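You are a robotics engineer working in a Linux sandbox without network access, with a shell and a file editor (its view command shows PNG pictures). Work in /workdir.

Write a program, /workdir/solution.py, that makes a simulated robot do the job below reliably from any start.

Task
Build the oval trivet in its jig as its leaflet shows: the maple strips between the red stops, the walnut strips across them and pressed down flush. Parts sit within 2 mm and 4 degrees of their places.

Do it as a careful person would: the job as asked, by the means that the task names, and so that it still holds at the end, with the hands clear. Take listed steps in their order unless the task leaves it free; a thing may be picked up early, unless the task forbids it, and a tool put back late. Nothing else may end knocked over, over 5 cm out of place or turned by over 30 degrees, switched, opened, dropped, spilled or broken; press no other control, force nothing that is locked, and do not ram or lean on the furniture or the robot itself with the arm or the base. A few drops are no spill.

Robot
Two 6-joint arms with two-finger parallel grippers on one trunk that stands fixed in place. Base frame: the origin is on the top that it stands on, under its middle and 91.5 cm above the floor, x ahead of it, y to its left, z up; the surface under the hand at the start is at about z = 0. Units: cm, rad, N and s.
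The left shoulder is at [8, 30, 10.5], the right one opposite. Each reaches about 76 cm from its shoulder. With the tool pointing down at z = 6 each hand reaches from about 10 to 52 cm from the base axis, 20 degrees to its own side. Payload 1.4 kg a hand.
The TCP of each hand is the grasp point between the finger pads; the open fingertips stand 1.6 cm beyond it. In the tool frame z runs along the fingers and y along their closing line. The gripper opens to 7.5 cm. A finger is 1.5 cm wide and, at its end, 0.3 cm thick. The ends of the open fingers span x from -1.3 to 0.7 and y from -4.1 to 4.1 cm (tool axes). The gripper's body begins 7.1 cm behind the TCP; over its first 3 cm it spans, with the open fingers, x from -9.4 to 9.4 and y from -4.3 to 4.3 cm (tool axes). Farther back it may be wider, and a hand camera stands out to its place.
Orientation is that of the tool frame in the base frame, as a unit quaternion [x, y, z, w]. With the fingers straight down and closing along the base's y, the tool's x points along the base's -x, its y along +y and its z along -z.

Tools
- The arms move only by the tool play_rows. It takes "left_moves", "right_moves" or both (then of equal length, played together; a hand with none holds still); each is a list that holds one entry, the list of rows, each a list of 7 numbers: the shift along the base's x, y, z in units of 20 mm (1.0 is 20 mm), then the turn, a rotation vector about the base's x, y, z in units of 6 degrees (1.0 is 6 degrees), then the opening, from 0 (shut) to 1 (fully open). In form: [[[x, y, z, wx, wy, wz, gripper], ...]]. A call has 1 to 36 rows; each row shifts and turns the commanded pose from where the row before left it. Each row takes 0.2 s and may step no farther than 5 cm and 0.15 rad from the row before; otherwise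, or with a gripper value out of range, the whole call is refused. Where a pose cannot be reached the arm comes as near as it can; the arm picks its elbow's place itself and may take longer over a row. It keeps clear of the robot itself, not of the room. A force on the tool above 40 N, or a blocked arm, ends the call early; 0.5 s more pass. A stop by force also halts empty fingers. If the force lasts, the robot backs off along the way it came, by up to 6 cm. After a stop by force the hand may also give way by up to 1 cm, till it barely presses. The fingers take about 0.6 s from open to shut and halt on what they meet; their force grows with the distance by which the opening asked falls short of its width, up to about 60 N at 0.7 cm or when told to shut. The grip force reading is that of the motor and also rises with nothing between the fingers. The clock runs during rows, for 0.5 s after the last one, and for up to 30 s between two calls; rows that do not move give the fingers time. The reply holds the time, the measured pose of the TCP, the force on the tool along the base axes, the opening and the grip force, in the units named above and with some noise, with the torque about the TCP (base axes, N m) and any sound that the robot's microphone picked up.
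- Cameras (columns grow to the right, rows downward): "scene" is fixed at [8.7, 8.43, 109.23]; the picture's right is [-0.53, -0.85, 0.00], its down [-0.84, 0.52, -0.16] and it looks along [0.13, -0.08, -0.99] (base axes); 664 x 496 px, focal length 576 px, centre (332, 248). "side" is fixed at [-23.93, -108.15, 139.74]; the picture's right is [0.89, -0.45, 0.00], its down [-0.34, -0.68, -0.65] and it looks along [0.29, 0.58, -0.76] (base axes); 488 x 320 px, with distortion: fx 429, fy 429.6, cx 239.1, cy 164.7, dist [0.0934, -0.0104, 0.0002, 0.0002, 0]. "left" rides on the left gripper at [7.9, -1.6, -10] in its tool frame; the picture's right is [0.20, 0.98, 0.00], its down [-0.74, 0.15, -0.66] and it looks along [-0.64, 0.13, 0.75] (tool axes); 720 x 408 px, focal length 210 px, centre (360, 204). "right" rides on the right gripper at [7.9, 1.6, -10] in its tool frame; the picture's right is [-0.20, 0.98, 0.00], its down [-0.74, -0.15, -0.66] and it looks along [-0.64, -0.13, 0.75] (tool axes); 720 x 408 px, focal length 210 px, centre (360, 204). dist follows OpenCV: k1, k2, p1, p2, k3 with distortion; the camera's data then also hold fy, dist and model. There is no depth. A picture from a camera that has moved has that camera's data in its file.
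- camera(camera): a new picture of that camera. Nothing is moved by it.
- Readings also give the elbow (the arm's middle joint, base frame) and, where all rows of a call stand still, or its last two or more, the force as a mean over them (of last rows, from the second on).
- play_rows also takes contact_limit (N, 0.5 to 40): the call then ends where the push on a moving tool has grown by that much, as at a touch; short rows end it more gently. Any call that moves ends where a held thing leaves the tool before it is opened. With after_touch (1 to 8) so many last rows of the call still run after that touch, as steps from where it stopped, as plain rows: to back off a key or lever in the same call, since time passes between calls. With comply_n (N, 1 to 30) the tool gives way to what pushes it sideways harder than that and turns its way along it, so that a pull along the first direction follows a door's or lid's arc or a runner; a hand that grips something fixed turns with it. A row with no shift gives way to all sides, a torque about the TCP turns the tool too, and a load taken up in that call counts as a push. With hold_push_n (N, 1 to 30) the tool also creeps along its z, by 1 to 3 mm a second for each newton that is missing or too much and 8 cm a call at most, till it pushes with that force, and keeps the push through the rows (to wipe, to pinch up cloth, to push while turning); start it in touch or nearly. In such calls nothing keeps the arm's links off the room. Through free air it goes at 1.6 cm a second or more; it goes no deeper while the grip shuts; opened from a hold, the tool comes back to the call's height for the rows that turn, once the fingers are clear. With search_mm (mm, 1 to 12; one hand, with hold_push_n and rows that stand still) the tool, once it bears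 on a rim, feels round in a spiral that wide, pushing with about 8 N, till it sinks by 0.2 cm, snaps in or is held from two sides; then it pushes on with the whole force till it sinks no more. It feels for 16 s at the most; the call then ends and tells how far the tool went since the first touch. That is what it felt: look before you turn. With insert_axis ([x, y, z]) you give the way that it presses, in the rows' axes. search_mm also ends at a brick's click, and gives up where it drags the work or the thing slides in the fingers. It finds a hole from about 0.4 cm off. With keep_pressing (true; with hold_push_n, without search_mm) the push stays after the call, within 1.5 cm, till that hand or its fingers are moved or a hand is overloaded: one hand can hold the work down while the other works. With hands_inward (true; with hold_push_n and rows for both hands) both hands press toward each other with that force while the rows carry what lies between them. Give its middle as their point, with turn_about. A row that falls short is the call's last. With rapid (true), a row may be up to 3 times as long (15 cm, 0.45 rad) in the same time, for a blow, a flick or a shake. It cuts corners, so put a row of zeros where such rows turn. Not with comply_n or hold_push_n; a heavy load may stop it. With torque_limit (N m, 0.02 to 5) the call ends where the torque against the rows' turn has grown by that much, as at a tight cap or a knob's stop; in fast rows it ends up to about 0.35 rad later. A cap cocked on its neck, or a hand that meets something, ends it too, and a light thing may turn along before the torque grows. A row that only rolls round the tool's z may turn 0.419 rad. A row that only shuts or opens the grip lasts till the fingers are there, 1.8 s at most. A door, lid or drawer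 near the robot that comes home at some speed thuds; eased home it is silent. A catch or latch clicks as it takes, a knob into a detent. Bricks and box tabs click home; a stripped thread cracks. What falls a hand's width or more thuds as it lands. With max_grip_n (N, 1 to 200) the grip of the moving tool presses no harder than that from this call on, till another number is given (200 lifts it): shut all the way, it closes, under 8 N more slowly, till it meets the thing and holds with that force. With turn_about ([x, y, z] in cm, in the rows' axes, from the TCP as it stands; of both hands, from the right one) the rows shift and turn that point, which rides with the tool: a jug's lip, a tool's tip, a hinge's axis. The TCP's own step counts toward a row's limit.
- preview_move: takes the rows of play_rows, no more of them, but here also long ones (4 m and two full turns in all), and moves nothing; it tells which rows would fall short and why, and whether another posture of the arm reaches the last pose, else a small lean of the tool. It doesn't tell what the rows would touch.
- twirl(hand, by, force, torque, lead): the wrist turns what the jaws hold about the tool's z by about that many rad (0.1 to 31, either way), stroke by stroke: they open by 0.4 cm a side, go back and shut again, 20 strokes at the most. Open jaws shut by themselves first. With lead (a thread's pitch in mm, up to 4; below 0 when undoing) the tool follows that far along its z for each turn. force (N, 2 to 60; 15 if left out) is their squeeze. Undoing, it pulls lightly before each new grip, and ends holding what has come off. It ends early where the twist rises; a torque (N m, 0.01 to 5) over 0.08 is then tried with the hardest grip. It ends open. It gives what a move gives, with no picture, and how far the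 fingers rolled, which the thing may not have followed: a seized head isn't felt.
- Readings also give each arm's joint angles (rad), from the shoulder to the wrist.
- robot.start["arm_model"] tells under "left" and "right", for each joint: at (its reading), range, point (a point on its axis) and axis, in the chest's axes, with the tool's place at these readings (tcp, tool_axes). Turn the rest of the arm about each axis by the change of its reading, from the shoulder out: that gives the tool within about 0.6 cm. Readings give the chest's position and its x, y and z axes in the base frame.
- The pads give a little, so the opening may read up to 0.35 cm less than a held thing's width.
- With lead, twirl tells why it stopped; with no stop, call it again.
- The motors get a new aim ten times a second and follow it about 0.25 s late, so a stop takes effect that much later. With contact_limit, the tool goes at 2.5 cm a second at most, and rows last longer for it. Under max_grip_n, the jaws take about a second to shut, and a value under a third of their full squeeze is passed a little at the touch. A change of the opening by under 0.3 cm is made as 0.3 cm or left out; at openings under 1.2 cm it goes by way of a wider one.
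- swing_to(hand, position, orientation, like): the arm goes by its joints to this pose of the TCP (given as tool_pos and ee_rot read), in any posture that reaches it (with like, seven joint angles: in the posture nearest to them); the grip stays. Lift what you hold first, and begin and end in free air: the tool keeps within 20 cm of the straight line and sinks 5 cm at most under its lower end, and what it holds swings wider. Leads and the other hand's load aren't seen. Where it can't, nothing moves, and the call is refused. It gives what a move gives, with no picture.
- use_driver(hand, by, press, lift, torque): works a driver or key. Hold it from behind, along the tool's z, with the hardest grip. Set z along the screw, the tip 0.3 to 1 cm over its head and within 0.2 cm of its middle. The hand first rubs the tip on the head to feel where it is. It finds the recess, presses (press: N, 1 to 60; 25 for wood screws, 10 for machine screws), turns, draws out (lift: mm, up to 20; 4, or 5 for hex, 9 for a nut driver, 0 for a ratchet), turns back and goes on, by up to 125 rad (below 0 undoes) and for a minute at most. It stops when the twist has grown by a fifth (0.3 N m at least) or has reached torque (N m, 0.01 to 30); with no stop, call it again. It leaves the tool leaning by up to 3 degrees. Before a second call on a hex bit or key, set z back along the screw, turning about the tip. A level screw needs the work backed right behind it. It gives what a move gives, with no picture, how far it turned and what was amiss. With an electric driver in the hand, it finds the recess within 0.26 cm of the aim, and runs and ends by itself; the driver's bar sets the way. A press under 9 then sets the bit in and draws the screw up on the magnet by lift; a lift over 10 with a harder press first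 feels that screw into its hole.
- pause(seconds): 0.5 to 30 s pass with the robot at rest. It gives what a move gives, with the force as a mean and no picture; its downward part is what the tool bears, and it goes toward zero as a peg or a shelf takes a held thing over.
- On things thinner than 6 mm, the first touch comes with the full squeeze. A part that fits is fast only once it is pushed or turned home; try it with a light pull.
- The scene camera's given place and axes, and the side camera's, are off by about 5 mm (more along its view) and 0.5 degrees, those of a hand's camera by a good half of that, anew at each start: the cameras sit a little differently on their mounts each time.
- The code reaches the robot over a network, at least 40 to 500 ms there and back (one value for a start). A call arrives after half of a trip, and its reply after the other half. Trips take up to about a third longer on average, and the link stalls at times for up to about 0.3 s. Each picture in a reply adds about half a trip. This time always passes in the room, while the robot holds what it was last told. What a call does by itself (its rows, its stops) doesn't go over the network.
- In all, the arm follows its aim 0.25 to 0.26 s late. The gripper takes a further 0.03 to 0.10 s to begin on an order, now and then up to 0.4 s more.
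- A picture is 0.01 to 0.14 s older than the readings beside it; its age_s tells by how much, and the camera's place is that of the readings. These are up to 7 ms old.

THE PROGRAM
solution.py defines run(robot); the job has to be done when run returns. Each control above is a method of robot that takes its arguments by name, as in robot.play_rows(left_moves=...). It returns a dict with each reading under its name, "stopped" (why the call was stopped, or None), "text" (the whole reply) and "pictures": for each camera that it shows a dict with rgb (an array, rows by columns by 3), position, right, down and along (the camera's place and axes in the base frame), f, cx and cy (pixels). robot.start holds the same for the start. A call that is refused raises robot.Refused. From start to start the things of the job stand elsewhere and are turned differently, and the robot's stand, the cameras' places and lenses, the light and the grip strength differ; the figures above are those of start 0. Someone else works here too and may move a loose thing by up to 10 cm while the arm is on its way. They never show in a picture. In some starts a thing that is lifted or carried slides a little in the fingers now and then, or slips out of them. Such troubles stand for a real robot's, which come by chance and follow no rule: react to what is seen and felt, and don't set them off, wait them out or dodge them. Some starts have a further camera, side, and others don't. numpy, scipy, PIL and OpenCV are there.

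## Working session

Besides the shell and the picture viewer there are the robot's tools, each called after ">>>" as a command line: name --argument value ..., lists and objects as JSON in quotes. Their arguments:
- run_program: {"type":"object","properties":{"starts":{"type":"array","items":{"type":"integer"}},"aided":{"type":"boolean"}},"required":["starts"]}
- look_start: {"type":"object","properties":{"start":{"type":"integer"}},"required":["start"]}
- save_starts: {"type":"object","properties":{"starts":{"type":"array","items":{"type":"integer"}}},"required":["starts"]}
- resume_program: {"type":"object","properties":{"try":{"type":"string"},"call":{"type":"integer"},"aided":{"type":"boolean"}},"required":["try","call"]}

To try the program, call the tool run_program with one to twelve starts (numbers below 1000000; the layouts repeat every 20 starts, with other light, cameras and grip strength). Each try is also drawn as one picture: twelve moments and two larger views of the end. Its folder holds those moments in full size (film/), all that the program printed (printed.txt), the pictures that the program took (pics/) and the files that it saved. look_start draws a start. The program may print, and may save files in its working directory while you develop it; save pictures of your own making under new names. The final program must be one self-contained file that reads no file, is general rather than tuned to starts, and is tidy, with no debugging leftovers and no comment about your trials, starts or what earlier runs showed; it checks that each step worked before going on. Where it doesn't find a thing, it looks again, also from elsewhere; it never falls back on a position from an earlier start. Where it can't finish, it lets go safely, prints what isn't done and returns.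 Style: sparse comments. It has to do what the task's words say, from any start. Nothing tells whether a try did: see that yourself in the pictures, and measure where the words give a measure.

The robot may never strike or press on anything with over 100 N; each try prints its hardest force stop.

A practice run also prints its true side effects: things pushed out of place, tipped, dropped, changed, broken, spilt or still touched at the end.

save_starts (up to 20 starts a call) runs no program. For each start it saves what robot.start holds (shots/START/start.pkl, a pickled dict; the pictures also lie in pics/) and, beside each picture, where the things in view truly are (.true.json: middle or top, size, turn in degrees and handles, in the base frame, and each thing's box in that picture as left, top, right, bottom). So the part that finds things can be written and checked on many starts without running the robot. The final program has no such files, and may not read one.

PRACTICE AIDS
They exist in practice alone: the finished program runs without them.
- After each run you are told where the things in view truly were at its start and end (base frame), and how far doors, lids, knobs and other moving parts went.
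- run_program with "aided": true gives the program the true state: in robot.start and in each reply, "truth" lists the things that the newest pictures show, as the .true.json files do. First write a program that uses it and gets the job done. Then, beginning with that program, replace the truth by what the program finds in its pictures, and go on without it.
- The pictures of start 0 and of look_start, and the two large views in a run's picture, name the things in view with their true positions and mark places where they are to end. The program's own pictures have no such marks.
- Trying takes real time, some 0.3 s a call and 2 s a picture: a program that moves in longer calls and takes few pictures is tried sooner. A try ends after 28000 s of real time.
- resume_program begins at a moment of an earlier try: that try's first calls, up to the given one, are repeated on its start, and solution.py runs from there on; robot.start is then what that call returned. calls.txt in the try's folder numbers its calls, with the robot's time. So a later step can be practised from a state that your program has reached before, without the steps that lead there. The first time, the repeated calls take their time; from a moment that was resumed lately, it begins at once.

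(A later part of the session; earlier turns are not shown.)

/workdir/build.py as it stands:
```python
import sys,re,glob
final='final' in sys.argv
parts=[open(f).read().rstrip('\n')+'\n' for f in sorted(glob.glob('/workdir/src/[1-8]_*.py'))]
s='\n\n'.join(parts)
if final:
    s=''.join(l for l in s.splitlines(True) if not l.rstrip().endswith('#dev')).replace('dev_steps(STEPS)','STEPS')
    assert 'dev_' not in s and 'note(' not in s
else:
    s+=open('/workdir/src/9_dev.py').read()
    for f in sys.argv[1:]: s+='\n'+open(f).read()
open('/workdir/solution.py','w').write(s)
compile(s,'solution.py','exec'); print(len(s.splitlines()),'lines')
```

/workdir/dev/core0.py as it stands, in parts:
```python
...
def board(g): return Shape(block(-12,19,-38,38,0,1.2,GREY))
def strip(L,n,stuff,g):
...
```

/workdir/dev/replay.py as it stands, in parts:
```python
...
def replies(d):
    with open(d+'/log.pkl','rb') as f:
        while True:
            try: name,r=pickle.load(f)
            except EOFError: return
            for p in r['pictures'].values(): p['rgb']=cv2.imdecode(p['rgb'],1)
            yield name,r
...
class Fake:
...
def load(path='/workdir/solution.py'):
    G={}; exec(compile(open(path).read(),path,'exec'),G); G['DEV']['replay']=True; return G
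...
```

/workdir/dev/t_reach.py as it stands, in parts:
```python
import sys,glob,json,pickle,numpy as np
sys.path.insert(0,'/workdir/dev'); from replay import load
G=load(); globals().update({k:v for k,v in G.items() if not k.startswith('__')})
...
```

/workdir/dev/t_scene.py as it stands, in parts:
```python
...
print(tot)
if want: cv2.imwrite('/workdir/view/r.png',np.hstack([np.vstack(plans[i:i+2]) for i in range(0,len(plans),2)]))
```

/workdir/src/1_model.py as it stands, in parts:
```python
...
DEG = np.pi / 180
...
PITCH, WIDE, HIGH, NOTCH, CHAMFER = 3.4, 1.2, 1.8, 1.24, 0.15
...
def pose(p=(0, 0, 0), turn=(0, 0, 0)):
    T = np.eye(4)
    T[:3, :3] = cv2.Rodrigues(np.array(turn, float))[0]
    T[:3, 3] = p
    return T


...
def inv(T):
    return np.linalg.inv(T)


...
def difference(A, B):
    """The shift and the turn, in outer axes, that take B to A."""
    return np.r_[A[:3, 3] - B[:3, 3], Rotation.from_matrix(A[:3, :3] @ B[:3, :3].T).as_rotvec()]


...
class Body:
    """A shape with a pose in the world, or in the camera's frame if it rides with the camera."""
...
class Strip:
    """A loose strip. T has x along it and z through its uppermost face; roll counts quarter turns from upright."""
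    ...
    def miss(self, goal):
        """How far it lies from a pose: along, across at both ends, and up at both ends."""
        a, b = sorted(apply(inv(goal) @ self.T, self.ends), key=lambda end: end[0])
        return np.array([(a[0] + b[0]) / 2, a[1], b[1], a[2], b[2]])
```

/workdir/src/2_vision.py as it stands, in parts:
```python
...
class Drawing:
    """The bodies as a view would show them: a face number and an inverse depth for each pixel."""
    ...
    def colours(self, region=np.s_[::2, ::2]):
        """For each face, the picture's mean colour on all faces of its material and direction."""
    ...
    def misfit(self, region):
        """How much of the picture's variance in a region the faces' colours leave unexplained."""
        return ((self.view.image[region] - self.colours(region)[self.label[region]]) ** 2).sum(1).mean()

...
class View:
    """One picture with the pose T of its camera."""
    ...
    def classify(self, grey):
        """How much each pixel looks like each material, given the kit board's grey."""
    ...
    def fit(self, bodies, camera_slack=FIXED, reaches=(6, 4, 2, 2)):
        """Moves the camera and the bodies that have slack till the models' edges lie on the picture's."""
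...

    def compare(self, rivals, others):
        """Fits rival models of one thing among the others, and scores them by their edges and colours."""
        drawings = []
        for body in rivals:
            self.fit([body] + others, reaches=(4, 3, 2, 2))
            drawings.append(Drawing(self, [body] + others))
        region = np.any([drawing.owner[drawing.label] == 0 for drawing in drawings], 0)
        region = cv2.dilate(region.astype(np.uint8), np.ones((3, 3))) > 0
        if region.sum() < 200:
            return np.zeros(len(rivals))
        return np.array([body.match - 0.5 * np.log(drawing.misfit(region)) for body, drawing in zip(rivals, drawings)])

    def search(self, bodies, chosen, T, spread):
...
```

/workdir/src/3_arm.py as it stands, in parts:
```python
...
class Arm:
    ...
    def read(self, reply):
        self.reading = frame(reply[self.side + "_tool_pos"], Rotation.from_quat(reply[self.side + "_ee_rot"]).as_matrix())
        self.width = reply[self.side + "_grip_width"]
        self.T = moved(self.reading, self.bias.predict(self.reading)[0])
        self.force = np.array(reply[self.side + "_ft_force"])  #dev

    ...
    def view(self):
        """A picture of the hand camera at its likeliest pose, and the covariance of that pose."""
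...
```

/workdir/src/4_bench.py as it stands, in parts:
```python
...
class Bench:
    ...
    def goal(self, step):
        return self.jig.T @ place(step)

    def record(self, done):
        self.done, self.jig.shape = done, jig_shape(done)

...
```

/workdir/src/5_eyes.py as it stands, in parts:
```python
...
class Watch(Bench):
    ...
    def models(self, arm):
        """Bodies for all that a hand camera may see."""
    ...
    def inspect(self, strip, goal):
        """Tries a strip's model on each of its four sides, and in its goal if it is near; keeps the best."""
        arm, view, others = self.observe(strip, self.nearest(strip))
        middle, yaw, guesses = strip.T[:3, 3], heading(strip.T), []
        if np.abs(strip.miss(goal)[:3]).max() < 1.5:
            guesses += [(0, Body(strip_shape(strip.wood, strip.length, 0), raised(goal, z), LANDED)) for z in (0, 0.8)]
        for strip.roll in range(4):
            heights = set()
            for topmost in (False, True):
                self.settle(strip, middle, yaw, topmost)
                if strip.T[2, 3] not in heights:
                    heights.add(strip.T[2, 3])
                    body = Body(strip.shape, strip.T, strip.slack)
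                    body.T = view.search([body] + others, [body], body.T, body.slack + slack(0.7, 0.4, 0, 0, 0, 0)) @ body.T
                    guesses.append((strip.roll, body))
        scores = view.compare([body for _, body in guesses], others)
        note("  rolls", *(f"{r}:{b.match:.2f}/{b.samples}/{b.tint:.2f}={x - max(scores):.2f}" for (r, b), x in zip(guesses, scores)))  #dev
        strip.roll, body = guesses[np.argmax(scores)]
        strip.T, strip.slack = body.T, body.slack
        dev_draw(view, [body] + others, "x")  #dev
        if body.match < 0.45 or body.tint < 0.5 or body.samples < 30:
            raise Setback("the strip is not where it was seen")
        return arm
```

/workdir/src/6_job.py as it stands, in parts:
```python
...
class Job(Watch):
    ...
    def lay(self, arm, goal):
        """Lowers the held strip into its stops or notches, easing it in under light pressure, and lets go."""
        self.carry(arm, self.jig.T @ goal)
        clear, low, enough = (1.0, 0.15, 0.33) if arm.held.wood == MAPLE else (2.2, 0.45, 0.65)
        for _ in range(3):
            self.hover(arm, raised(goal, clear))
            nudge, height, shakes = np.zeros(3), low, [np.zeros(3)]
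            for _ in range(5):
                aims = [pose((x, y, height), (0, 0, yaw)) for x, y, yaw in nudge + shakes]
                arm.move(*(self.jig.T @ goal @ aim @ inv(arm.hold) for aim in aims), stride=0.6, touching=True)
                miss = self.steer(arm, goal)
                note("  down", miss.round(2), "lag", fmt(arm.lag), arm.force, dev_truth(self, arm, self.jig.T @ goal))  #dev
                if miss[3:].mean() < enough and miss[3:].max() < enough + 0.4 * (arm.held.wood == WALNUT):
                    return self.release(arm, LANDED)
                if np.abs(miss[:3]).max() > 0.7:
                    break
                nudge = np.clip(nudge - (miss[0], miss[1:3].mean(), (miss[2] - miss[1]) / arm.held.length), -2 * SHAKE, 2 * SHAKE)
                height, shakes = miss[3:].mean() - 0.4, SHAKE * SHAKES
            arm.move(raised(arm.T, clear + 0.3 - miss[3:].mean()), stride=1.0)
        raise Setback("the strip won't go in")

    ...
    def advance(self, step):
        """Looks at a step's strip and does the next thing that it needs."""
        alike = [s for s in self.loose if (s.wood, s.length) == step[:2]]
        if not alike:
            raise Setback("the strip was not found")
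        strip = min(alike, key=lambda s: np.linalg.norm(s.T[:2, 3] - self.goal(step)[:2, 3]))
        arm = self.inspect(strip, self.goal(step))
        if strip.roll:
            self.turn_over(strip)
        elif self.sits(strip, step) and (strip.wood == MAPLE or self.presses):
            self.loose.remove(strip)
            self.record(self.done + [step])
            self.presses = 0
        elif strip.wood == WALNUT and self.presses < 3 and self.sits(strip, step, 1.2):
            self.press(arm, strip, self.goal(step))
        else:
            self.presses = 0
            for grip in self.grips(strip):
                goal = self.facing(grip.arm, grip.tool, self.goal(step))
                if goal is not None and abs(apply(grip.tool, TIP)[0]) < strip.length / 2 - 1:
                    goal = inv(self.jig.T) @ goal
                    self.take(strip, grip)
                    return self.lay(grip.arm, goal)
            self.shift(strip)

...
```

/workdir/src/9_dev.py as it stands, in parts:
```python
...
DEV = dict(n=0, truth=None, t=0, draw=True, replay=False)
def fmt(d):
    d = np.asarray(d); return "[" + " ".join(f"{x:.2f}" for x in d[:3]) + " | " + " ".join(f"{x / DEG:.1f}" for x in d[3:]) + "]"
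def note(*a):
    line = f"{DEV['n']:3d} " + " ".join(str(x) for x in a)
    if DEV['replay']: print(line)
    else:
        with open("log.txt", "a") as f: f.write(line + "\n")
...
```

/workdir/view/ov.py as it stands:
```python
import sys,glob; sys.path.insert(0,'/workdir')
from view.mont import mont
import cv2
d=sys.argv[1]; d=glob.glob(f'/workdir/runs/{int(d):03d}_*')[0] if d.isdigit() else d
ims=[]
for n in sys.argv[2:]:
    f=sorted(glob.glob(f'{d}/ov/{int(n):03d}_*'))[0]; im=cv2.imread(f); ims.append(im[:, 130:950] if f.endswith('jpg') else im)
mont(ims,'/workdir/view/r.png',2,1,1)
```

```bash
cd /workdir && sed -n 48,120p runs/013_start1/log.txt | cut -c1-200 | grep -v -E " look "; python3 view/ov.py runs/013_start1 47 49 56 84 86 114 2>&1 | tail -1; ls runs/013_start1/ov | sed -n 18,50p | tr '\n' ' '
```

```text
 42   slid? 0.75 0.76 0.02 [-0.00 0.00 -0.00 | 0.1 0.1 0.0]
 42   hover miss [-0.02  0.09  0.06  0.08  0.02] TRUE [0.1 0.  0. ] yaw -90.0 tilt 0
 44   slid? 0.83 0.84 0.02 [-0.00 0.00 -0.01 | 0.1 0.1 0.0]
 44   down [-0.06 -0.01 -0.05  0.25  0.2 ] lag [0.07 -0.03 -0.05 | -0.1 -0.1 0.2] [-0.6  0.3  0.2] TRUE [0.  0.  0.2] yaw -90.0 tilt 0
 47 STEP (4, 21.2, 1)
 49   rolls 0:0.92/300/0.93=0.00 0:0.17/295/0.78=-1.30 0:0.91/295/0.92=-0.00 1:0.20/308/0.74=-1.38 2:0.68/256/0.87=-0.66 3:0.39/279/0.83=-0.89
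 49   sits? [ 0.05  0.07 -0.01 -0.   -0.07] 0.91 TRUE [-0.  0.  0.] yaw -90.0 tilt 0
 49 STEP (4, 21.2, -1)
 51   rolls 0:0.11/278/0.65=-0.52 1:0.29/268/0.60=-0.31 2:0.49/240/0.61=0.00 3:0.23/295/0.54=-0.51
 54 fingers right [0.78, 0.77, 0.81, 0.78, 0.78] [-0.19 -0.12 -0.07 | -0.1 -0.0 0.0] True
 54 take left [-3.50 0.00 -0.30 | 0.0 0.0 0.0] [1. 1.]
 57   take error 2.2 [0.07 0.12 0.13 | 0.2 0.4 0.3] 0.64
 59   take error 0 [0.04 0.03 0.12 | 0.2 0.0 0.4] 0.58
 60   width 1.1 lag [0.00 -0.04 0.00 | 0.0 0.0 0.0]
 64   offered [0.43, 0.44, 0.39] 0.44 0.86 [-0.12 -0.25 0.09 | 0.1 0.4 -0.3]
 64 take right [4.11 -0.00 -0.52 | 31.3 -0.0 177.3] [1. 1.]
 66   take error 2.2 [0.12 0.26 0.01 | 0.3 0.2 0.5] 0.34
 68   take error 0 [0.12 0.09 0.04 | 0.1 0.3 0.0] 0.38
 69   width 1.68 lag [-0.03 0.03 -0.02 | -0.0 0.1 -0.2]
 72 put down at [27.8 11.   1.8] -180
 74   slid? 0.46 0.48 0.03 [-0.04 0.00 -0.08 | 0.1 -0.0 0.1]
 76   slid? 0.51 0.5 -0.01 [-0.00 -0.00 0.01 | 0.0 0.1 0.0]
 80 STEP (4, 21.2, -1)
 83   rolls 0:0.18/276/0.70=-1.26 1:0.81/298/0.74=0.00 2:0.22/241/0.71=-1.20 3:0.50/269/0.65=-0.91
 84 take left [3.70 -0.00 -0.15 | 0.0 0.0 180.0] [1.   0.75]
 86   take error 2.2 [0.01 0.08 0.23 | 0.2 0.6 0.0] 0.9
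 88   take error 0 [0.04 0.00 0.19 | 0.3 0.1 0.2] 0.93
 90   take error 0 [0.14 0.01 0.16 | 0.1 0.1 0.2] 0.91
 92   take error 0 [0.11 0.20 0.05 | 0.3 0.5 0.2] 0.89
 93   width 1.68 lag [-0.03 0.01 -0.02 | 0.1 -0.3 -0.1]
 97   offered [0.81, 0.8, 0.8] 0.81 0.98 [0.00 -0.00 0.00 | 0.0 -0.0 -0.0]
 97 take right [-3.91 0.00 -0.22 | 0.0 -20.0 0.0] [1. 1.]
 99   take error 2.2 [0.11 0.31 0.04 | 3.3 0.6 0.9] 0.73
101   take error 0 [0.05 0.03 0.07 | 2.2 0.4 0.2] 0.64
102   width 1.12 lag [-0.07 0.05 0.05 | -0.3 -0.0 0.7]
105 put down at [27.8 11.   2.1] 0
107   slid? 0.7 0.72 0.03 [0.00 0.00 -0.20 | 0.2 1.2 0.0]
109   slid? 0.75 0.75 0.01 [0.01 0.01 -0.01 | 0.2 -0.0 0.0]
113 STEP (4, 21.2, -1)
116   rolls 0:0.80/275/0.77=0.00 1:0.24/273/0.68=-0.92 2:0.62/239/0.72=-0.42 3:0.20/297/0.62=-1.10
116   sits? [ 16.02   7.07 -14.13  -1.4   -1.4 ] 0.8 TRUE [3.4 0.  0. ] yaw -90.0 tilt 0
116 take left [-0.61 0.00 -0.42 | 0.0 -20.0 0.0] [1.   0.95]
118   take error 2.2 [0.15 0.04 0.17 | 0.1 0.5 0.6] 0.83
120   take error 0 [0.04 0.12 0.08 | 0.1 0.3 0.0] 0.88
121   width 1.1 lag [-0.03 0.04 -0.01 | 0.0 0.0 -0.2]
123   slid? 0.56 0.57 0.01 [-0.01 -0.00 0.01 | 0.1 0.1 0.0]
125   slid? 0.58 0.6 0.03 [-0.02 0.00 -0.01 | 0.1 0.3 0.1]
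IndexError: list index out of range
038_left.jpg 040_left.jpg 042_left.jpg 044_left.jpg 049_left.jpg 049_x.jpg 051_left.jpg 051_x.jpg 054_right.jpg 057_left.jpg 059_left.jpg 064_right.jpg 064_x.jpg 066_right.jpg 068_right.jpg 074_right.jpg 076_right.jpg 083_left.jpg 083_x.jpg 086_left.jpg 088_left.jpg 090_left.jpg 092_left.jpg 097_right.jpg 097_x.jpg 099_right.jpg 101_right.jpg 107_right.jpg 109_right.jpg 116_left.jpg 116_x.jpg 118_left.jpg 120_left.jpg 
```

```bash
cd /workdir && python3 view/ov.py runs/013_start1 33 51 59 64 && python3 - <<'E'
import sys; sys.path.insert(0,'/workdir/dev')
from replay import *
last=None
for n,(name,r) in enumerate(replies('/workdir/runs/013_start1')):
    t=r.get('truth')
    if t:
        th=t['things'] if isinstance(t,dict) else t
        cur=[(x['centre'],x['yaw'],x['tilt']) for x in th if 'medium notched maple' in x['name'] and x['centre'][1]>5]
        if cur!=last and cur: print(n,cur); last=cur
    if n>60: break
E
```

```text
0 [([31.0, 29.8, 2.1], 0.0, 0), ([32.0, 16.6, 2.1], 0.0, 0)]
34 [([31.0, 29.8, 2.1], 0.0, 0), ([32.0, 16.5, 2.1], 0.0, 0)]
35 [([31.0, 29.8, 2.1], 0.0, 0)]
60 [([31.0, 29.6, 2.1], 0.0, 1)]
```

View /workdir/view/r.png

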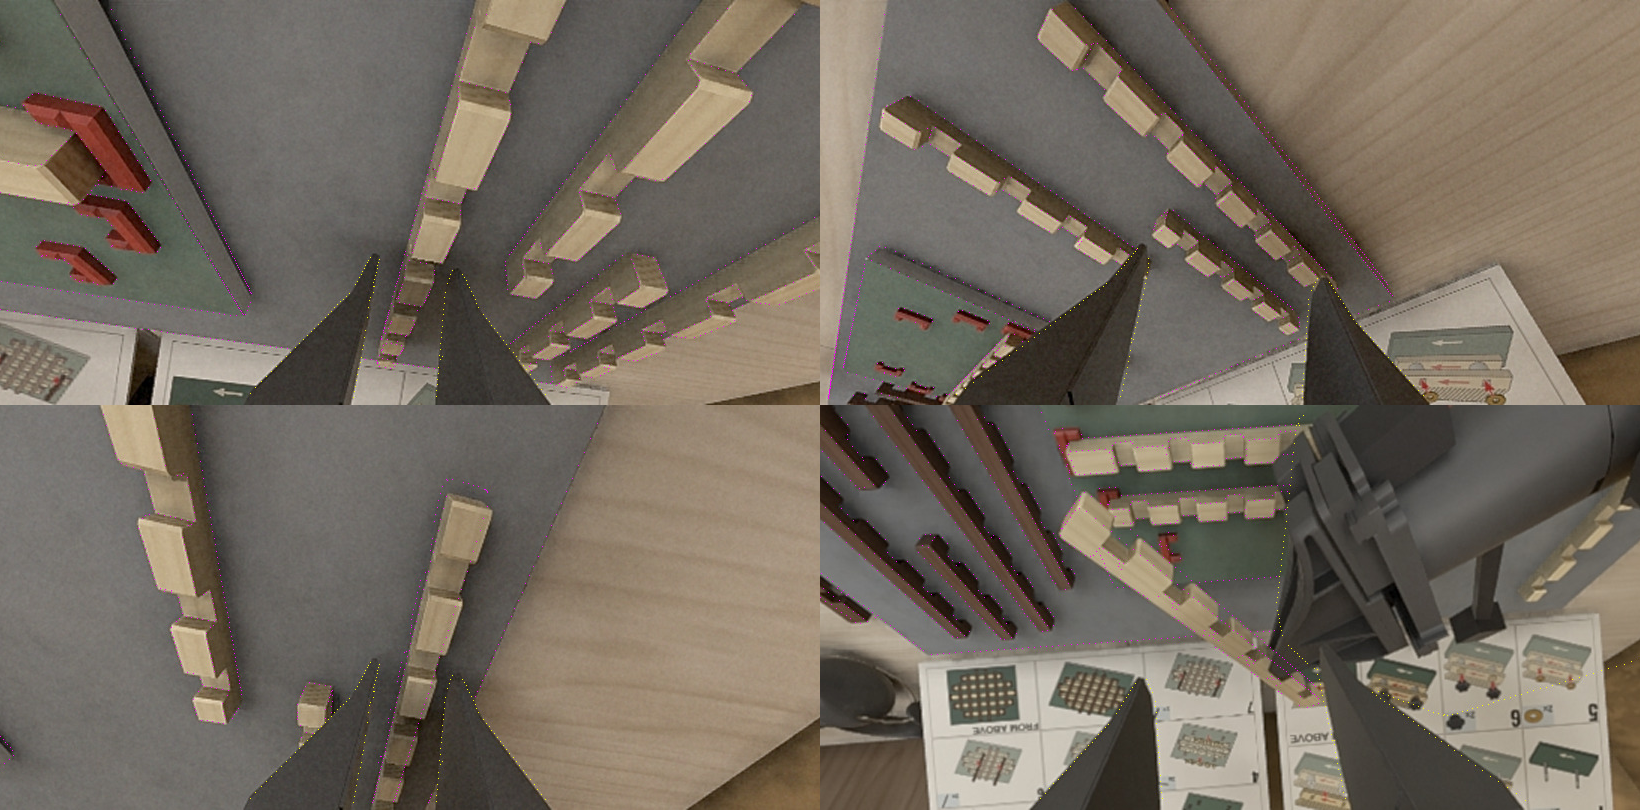

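```bash
cd /workdir && cat > dev/mkinsp.py <<'E'
"""Records every inspection of a run (replayed with its own code)."""
import sys,os,pickle,numpy as np
sys.path.insert(0,'/workdir/dev'); from replay import *
for d in sys.argv[1:]:
    G=load(f'/workdir/runs/{d}/solution.py'); G['note']=lambda *a:None; G['DEV']['draw']=False; G['dev_plan']=lambda *a:None
    W=G['Watch']; out=[]; obs,insp=W.observe,W.inspect; cur={}
    def observe(self,strip,arms,**o):
        r=obs(self,strip,arms,**o); arm,v,_=r
        cur.update(n=G['DEV']['n'],rgb=v.rgb.astype('u1'),f=v.f,centre=v.centre,T=v.T.copy(),grey=v.grey,jig=self.jig.T.copy(),board=self.board.T.copy(),done=list(self.done),
            loose=[(s.wood,s.length,s.roll,s.T.copy(),s is strip) for s in self.loose],mount=arm.mount.copy(),width=arm.width,truth=G['dev_things']())
        return r
    def inspect(self,strip,goal):
        try: return insp(self,strip,goal)
        finally: out.append(dict(cur,goal=goal,roll=strip.roll,result=strip.T.copy(),run=d))
    W.observe,W.inspect=observe,inspect
    try: G['run'](Fake(f'/workdir/runs/{d}',G))
    except Done: pass
    pickle.dump(out,open(f'/workdir/sets/insp_{d}.pkl','wb')); print(d,len(out),flush=True)
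E
export OMP_NUM_THREADS=1 OPENBLAS_NUM_THREADS=1; (time python3 dev/mkinsp.py 013_start1 013_start3 012_start0 2>&1 | grep -v Looking) & (python3 dev/mkinsp.py 013_start5 013_start11 012_start12 2>&1 | grep -v Looking); wait
```

```text
013_start5 30
013_start11 29
012_start12 29
013_start1 33
013_start3 28
012_start0 28
real	5m9.155s
user	5m3.122s
sys	0m2.085s
```

```bash
cd /workdir && cat > dev/t_insp.py <<'E'
"""t_insp.py [noise] [run:n ...]: the current inspect on recorded views, from disturbed starting poses."""
import sys,glob,pickle,time,numpy as np
sys.path.insert(0,'/workdir/dev'); from replay import load
G=load(); globals().update({k:v for k,v in G.items() if not k.startswith('__')})
class R:
    def __init__(s,st): s.start=st
st=pickle.load(open('/workdir/shots/0/start.pkl','rb'))
noise=float(sys.argv[1]); part=[a for a in sys.argv[2:] if a.isdigit()]; want=[a for a in sys.argv[2:] if ':' in a]
os.makedirs('/workdir/view/rp',exist_ok=True); os.chdir('/workdir/view/rp')
lines=[]; G['note']=lambda *a:lines.append(' '.join(map(str,a))); DEV['draw']=bool(want)
rng=np.random.default_rng(1); bad=n=0; margins=[]; t0=time.time()
cases=[c for f in sorted(glob.glob('/workdir/sets/insp_*.pkl')) for c in pickle.load(open(f,'rb'))]
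for c in cases[int(part[0])::2] if part else cases:
    name=f"{c['run']}:{c['n']}"
    if want and name not in want: continue
    job=Job(R(st)); job.jig.T,job.board.T=c['jig'],c['board']; job.record(c['done'])
    for w,L,r,T,me in c['loose']:
        s=Strip(w,L,T); s.roll=r; job.loose.append(s)
        if me: strip=s
    placed=np.abs(strip.miss(c['goal'])[:3]).max()<1.5
    if placed and noise: continue
    roll=0 if name=='013_start1:51' else c['roll']
    strip.T=strip.T@pose(rng.normal(size=3)*(1,.4,0)*noise,(0,0,rng.normal()*2*DEG*noise))
    v=View(dict(rgb=c['rgb'],f=c['f'],cx=c['centre'][0]+.5,cy=c['centre'][1]+.5,position=c['T'][:3,3],right=c['T'][:3,0],down=c['T'][:3,1],along=c['T'][:3,2])); v.classify(c['grey'])
    arm=job.arms[0]; arm.mount,arm.width=c['mount'],c['width']; DEV['n']=c['n']
    job.observe=lambda s,a,**o:(arm,v,[Body(b.shape,b.T,rides=b.rides) for k,b in job.models(arm).items() if k is not s])
    del lines[:]; before=strip.T
    try: job.inspect(strip,c['goal']); fail=''
    except Setback as e: fail='SETBACK'
    e=np.abs(strip.miss(c['result'])).max(); n+=1
    same=strip.roll==roll or roll%2 and strip.roll%2 and (strip.T[:3,0]@c['result'][:3,0]<0)
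    if fail or not same or e>.35 or want: bad+=1; print(name,strip.length,fail,'roll',strip.roll,roll,'err',e.round(2),'start',difference(inv(c['result'])@before,np.eye(4))[:2].round(2),*lines,flush=True)
print(bad,'of',n,round((time.time()-t0)/n,2),'s each')
E
python3 dev/t_insp.py 0 013_start1:51; export OMP_NUM_THREADS=1 OPENBLAS_NUM_THREADS=1; python3 dev/t_insp.py 1 0 > /tmp/a.txt & python3 dev/t_insp.py 1 1; wait; cat /tmp/a.txt
```

```text
013_start1:51 21.2  roll 2 0 err 0.0 start [0.34 0.  ]   rolls 0:0.11/278/0.65=-0.52 1:0.29/268/0.60=-0.31 2:0.49/240/0.61=0.00 3:0.23/295/0.54=-0.51
1 of 1 1.17 s each
013_start1:9 23.8  roll 2 0 err 1.36 start [-2.71 -0.75]   rolls 0:0.15/306/0.64=-0.63 1:0.24/297/0.59=-0.55 2:0.62/254/0.63=0.00 3:0.14/309/0.61=-0.73
1 of 41 0.95 s each
013_start5:204 17.2  roll 0 0 err 2.41 start [ 2.55 -0.4 ]   rolls 0:0.80/157/0.90=0.00 1:0.23/187/0.74=-0.77 2:0.57/172/0.87=-0.25 3:0.19/179/0.81=-0.85
1 of 34 1.04 s each
```

```bash
cd /workdir && python3 - <<'E'
import re
s=open('/workdir/dev/t_insp.py').read()
s=s.replace("    del lines[:]","""    if want:
        cmp=v.compare
        def compare(rivals,others):
            a=[b.T for b in rivals]; r=cmp(rivals,others)
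            for T,b in zip(a,rivals): print('   ',fmt(difference(inv(c['result'])@T,np.eye(4))),fmt(difference(inv(c['result'])@b.T,np.eye(4))),round(b.match,2))
            cv2.imwrite('/workdir/view/r.png',np.hstack([v.rgb[...,::-1],np.dstack([v.maps[strip.wood]*255]*3)]))
            return r
        v.compare=compare
    del lines[:]""")
open('/workdir/dev/t_insp.py','w').write(s)
E
python3 dev/t_insp.py 0 013_start1:51
```

```text
    [0.13 -0.52 -0.00 | -0.0 -0.0 -0.4] [0.33 -0.40 -0.00 | -0.0 -0.0 0.1] 0.11
    [0.28 -0.44 -0.30 | 0.0 -0.0 0.8] [0.39 -0.48 -0.30 | 0.0 -0.0 -0.1] 0.29
    [-0.01 -0.22 0.00 | 0.0 -0.0 -1.5] [-0.00 -0.00 0.00 | -0.0 -0.0 0.0] 0.49
    [0.31 -0.04 -0.30 | 0.0 -0.0 -0.4] [0.30 0.13 -0.30 | 0.0 -0.0 -0.0] 0.23
013_start1:51 21.2  roll 2 0 err 0.0 start [0.34 0.  ]   rolls 0:0.11/278/0.65=-0.52 1:0.29/268/0.60=-0.31 2:0.49/240/0.61=0.00 3:0.23/295/0.54=-0.51
1 of 1 1.11 s each[ WARN:0@1.323] global loadsave.cpp:1063 imwrite_ Unsupported depth image for selected encoder is fallbacked to CV_8U.
```

View /workdir/view/r.png

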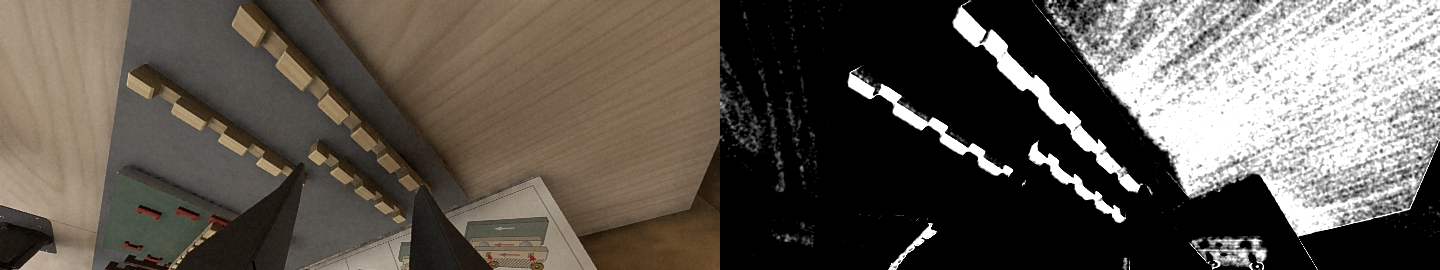

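```bash
cd /workdir && cat > dev/sub.py <<'E'
def sub(p,a,b):
    p='/workdir/'+p; s=open(p).read(); assert s.count(a)==1,(p,a,s.count(a)); open(p,'w').write(s.replace(a,b))
E
python3 - <<'E'
from dev.sub import sub
sub('src/2_vision.py','''    def compare(self, rivals, others):
        """Fits rival models of one thing among the others, and scores them by their edges and colours."""
        drawings = []
        for body in rivals:
            self.fit([body] + others, reaches=(4, 3, 2, 2))
            drawings.append(Drawing(self, [body] + others))
        region = np.any([drawing.owner[drawing.label] == 0 for drawing in drawings], 0)
        region = cv2.dilate(region.astype(np.uint8), np.ones((3, 3))) > 0
        if region.sum() < 200:
            return np.zeros(len(rivals))
        return np.array([body.match - 0.5 * np.log(drawing.misfit(region)) for body, drawing in zip(rivals, drawings)])
''','''    def misfits(self, rivals, others):
        """How badly each of several models of one thing explains the picture's colours."""
        drawings = [Drawing(self, [body] + others) for body in rivals]
        region = np.any([drawing.owner[drawing.label] == 0 for drawing in drawings], 0)
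        region = cv2.dilate(region.astype(np.uint8), np.ones((3, 3))) > 0
        return np.log([drawing.misfit(region) if region.sum() > 200 else 1 for drawing in drawings])

    def compare(self, rivals, others):
        """Fits rival models of one thing among the others, and scores them by their edges and colours."""
        for body in rivals:
            self.fit([body] + others, reaches=(4, 3, 2, 2))
        return np.array([body.match for body in rivals]) - 0.5 * self.misfits(rivals, others)

    def scan(self, body, others):
        """Shifts a strip's model sideways and lengthwise to where it explains the picture best."""
        across, along = np.outer(np.arange(-4, 5), (0, 0.2, 0)), np.outer(np.arange(-9, 10), (0.35, 0, 0))
        for shifts in (across, along, across[2:-2]):
            tries = [Body(body.shape, body.T @ pose(shift)) for shift in shifts]
            body.T = tries[np.argmin(self.misfits(tries, others))].T
''')
sub('src/5_eyes.py','''        scores = view.compare([body for _, body in guesses], others)
        note(''','''        rolls, bodies = zip(*guesses)
        scores = view.compare(bodies, others)
        if rolls[scores.argmax()] or bodies[scores.argmax()].match < 0.75:
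            note("  first", *(f"{r}:{b.match:.2f}={x - max(scores):.2f}" for (r, b), x in zip(guesses, scores)))  #dev
            guesses += [(roll, Body(body.shape, body.T, body.slack)) for roll, body in guesses]
            for _, body in guesses[len(bodies):]:
                view.scan(body, others)
            scores = view.compare([body for _, body in guesses], others)
        note(''')
E
python3 build.py; python3 dev/t_insp.py 0 013_start1:51 | tail -2; export OMP_NUM_THREADS=1 OPENBLAS_NUM_THREADS=1; python3 dev/t_insp.py 1.3 0 > /tmp/a.txt & python3 dev/t_insp.py 1.3 1; wait; cat /tmp/a.txt
```

```text
1505 lines
013_start1:51 21.2  roll 0 0 err 0.34 start [0.34 0.  ]   first 0:0.11=-0.52 1:0.29=-0.31 2:0.49=0.00 3:0.23=-0.51   rolls 0:0.70/293/0.64=-0.00 1:0.29/275/0.60=-0.75 2:0.52/247/0.61=-0.47 3:0.22/293/0.54=-0.95 0:0.70/291/0.64=0.00 1:0.26/274/0.53=-0.82 2:0.50/242/0.64=-0.41 3:0.22/297/0.54=-0.95
1 of 1 4.52 s each
013_start1:9 23.8  roll 0 0 err 3.4 start [-3.53 -0.98]   rolls 0:0.84/289/0.69=0.00 1:0.25/302/0.59=-0.86 2:0.63/261/0.64=-0.37 3:0.23/312/0.57=-0.96
1 of 41 1.56 s each
013_start5:204 17.2  roll 0 0 err 3.4 start [ 3.31 -0.52]   rolls 0:0.89/140/0.89=0.00 1:0.19/183/0.78=-0.82 2:0.55/172/0.87=-0.25 3:0.19/164/0.78=-0.85
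1 of 34 1.78 s each[ WARN:0@1.331] global loadsave.cpp:1063 imwrite_ Unsupported depth image for selected encoder is fallbacked to CV_8U.
```

```bash
cd /workdir && python3 - <<'E'
from dev.sub import sub
sub('src/2_vision.py','''    def scan(self, body, others):
        """Shifts a strip's model sideways and lengthwise to where it explains the picture best."""
        across, along = np.outer(np.arange(-4, 5), (0, 0.2, 0)), np.outer(np.arange(-9, 10), (0.35, 0, 0))
        for shifts in (across, along, across[2:-2]):
            tries = [Body(body.shape, body.T @ pose(shift)) for shift in shifts]
            body.T = tries[np.argmin(self.misfits(tries, others))].T
''','''    def scan(self, body, others, step, count):
        """Shifts a model by up to `count` steps either way, to where it explains the picture best."""
        counts = np.arange(-count, count + 1)
        tries = [Body(body.shape, body.T @ pose(shift)) for shift in np.outer(counts, step)]
        misfits = self.misfits(tries, others)
        if step[0] == PITCH: note("  pitches", (misfits - misfits[count]).round(2))  #dev
        body.T = tries[np.argmin(misfits + 0.02 * (counts != 0))].T
''')
sub('src/5_eyes.py','''            for _, body in guesses[len(bodies):]:
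                view.scan(body, others)
''','''            for _, body in guesses[len(bodies):]:
                for step, count in (((0, 0.2, 0), 4), ((0.35, 0, 0), 5), ((0, 0.2, 0), 2)):
                    view.scan(body, others, step, count)
''')
sub('src/5_eyes.py','''        strip.T, strip.slack = body.T, body.slack
''','''        view.scan(body, others, (PITCH, 0, 0), 2)
        view.fit([body] + others, reaches=(3, 2, 2))
        strip.T, strip.slack = body.T, body.slack
''')
s=open('dev/t_insp.py').read()
s=s.replace("    e=np.abs(","    pm=np.array(lines[-1].split('[')[1][:-1].split(),float); margins.append((min(np.delete(pm,2)),name,placed,strip.wood,strip.length))\n    e=np.abs(")
s+="print(*[(round(float(m[0]),2),*m[1:]) for m in sorted(margins)[:8]])\n"
open('dev/t_insp.py','w').write(s)
E
python3 build.py; export OMP_NUM_THREADS=1 OPENBLAS_NUM_THREADS=1; python3 dev/t_insp.py 0 0 > /tmp/a.txt & python3 dev/t_insp.py 0 1; wait; cat /tmp/a.txt;  python3 dev/t_insp.py 2 0 > /tmp/a.txt & python3 dev/t_insp.py 2 1 | cut -c1-300; wait; cut -c1-300 /tmp/a.txt
```

```text
1509 lines
0 of 88 1.97 s each
(0.15, '013_start3:9', np.False_, 4, 23.8) (0.23, '013_start1:9', np.False_, 4, 23.8) (0.25, '013_start5:9', np.False_, 4, 23.8) (0.27, '013_start1:116', np.False_, 4, 21.2) (0.28, '013_start1:29', np.False_, 4, 21.2) (0.3, '013_start3:29', np.False_, 4, 21.2) (0.31, '013_start1:51', np.False_, 4, 21.2) (0.32, '013_start11:52', np.False_, 4, 21.2)
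0 of 89 1.82 s each
(0.1, '012_start12:9', np.False_, 4, 23.8) (0.17, '012_start0:9', np.False_, 4, 23.8) (0.17, '013_start11:9', np.False_, 4, 23.8) (0.25, '012_start0:47', np.False_, 4, 21.2) (0.28, '012_start12:31', np.False_, 4, 21.2) (0.32, '013_start11:39', np.False_, 4, 21.2) (0.36, '012_start12:307', np.True_, 5, 10.6) (0.36, '013_start5:157', np.True_, 5, 20.0)
013_start3:47 21.2  roll 2 0 err 6.11 start [2.44 0.31]   first 0:0.59=0.00 1:0.23=-0.55 2:0.49=-0.09 3:0.13=-0.68   rolls 0:0.59/232/0.56=-0.00 1:0.21/226/0.53=-0.50 2:0.48/208/0.56=-0.13 3:0.13/250/0.53=-0.61 0:0.59/232/0.56=-0.00 1:0.23/246/0.47=-0.46 2:0.46/235/0.58=0.00 3:0.15/293/0.52=-0.48   
013_start3:67 14.2  roll 2 0 err 0.01 start [ 3.51 -0.09]   first 0:0.58=0.00 1:0.23=-0.48 2:0.48=-0.04 3:0.18=-0.54   rolls 0:0.58/158/0.57=-0.27 1:0.24/165/0.52=-0.68 2:0.49/164/0.57=-0.38 3:0.16/180/0.51=-0.77 0:0.58/158/0.57=-0.27 1:0.24/165/0.52=-0.68 2:0.60/182/0.60=0.00 3:0.27/205/0.55=-0.63 
013_start3:284 10.6  roll 0 0 err 1.67 start [ 5.1 -0.8]   first 0:0.62=0.00 1:0.16=-0.57 2:0.39=-0.36 3:0.18=-0.45   rolls 0:0.62/117/0.75=-0.17 1:0.15/113/0.69=-0.72 2:0.38/101/0.66=-0.51 3:0.18/129/0.68=-0.62 0:0.67/122/0.77=0.00 1:0.14/137/0.66=-0.63 2:0.45/111/0.68=-0.41 3:0.44/132/0.75=-0.27  
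3 of 41 2.1 s each
(-0.96, '013_start3:230', np.False_, 5, 17.2) (-0.36, '013_start11:52', np.False_, 4, 21.2) (-0.24, '013_start1:9', np.False_, 4, 23.8) (-0.04, '013_start3:47', np.False_, 4, 21.2) (0.15, '013_start3:9', np.False_, 4, 23.8) (0.25, '013_start5:9', np.False_, 4, 23.8) (0.26, '013_start1:116', np.False
013_start3:202 20.0  roll 2 0 err 0.02 start [ 3.51 -0.09]   first 0:0.72=-0.15 1:0.18=-0.79 2:0.65=0.00 3:0.17=-0.69   rolls 0:0.73/215/0.81=-0.15 1:0.28/214/0.67=-0.70 2:0.65/246/0.86=-0.00 3:0.17/247/0.74=-0.69 0:0.68/225/0.81=-0.11 1:0.15/245/0.69=-0.76 2:0.65/246/0.86=0.00 3:0.19/250/0.77=-0.62
1 of 34 1.94 s each
(-1.45, '012_start0:170', np.False_, 5, 17.2) (-1.05, '013_start5:204', np.False_, 5, 17.2) (-1.0, '013_start1:83', np.False_, 4, 21.2) (0.07, '012_start12:9', np.False_, 4, 23.8) (0.15, '012_start0:9', np.False_, 4, 23.8) (0.17, '013_start11:9', np.False_, 4, 23.8) (0.24, '012_start0:47', np.False_
```

```bash
cd /workdir && python3 - <<'E'
from dev.sub import sub
sub('src/5_eyes.py','''((0.35, 0, 0), 5)''','''((0.35, 0, 0), 11)''')
sub('src/6_job.py','''        arm = self.inspect(strip, self.goal(step))
''','''        for _ in range(3):
            roll, T = strip.roll, strip.T
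            arm = self.inspect(strip, self.goal(step))
            if strip.roll == roll and np.abs(strip.miss(T)[:3]).max() < 1.2:
                break
''')
E
python3 build.py
```

```text
1513 lines
```

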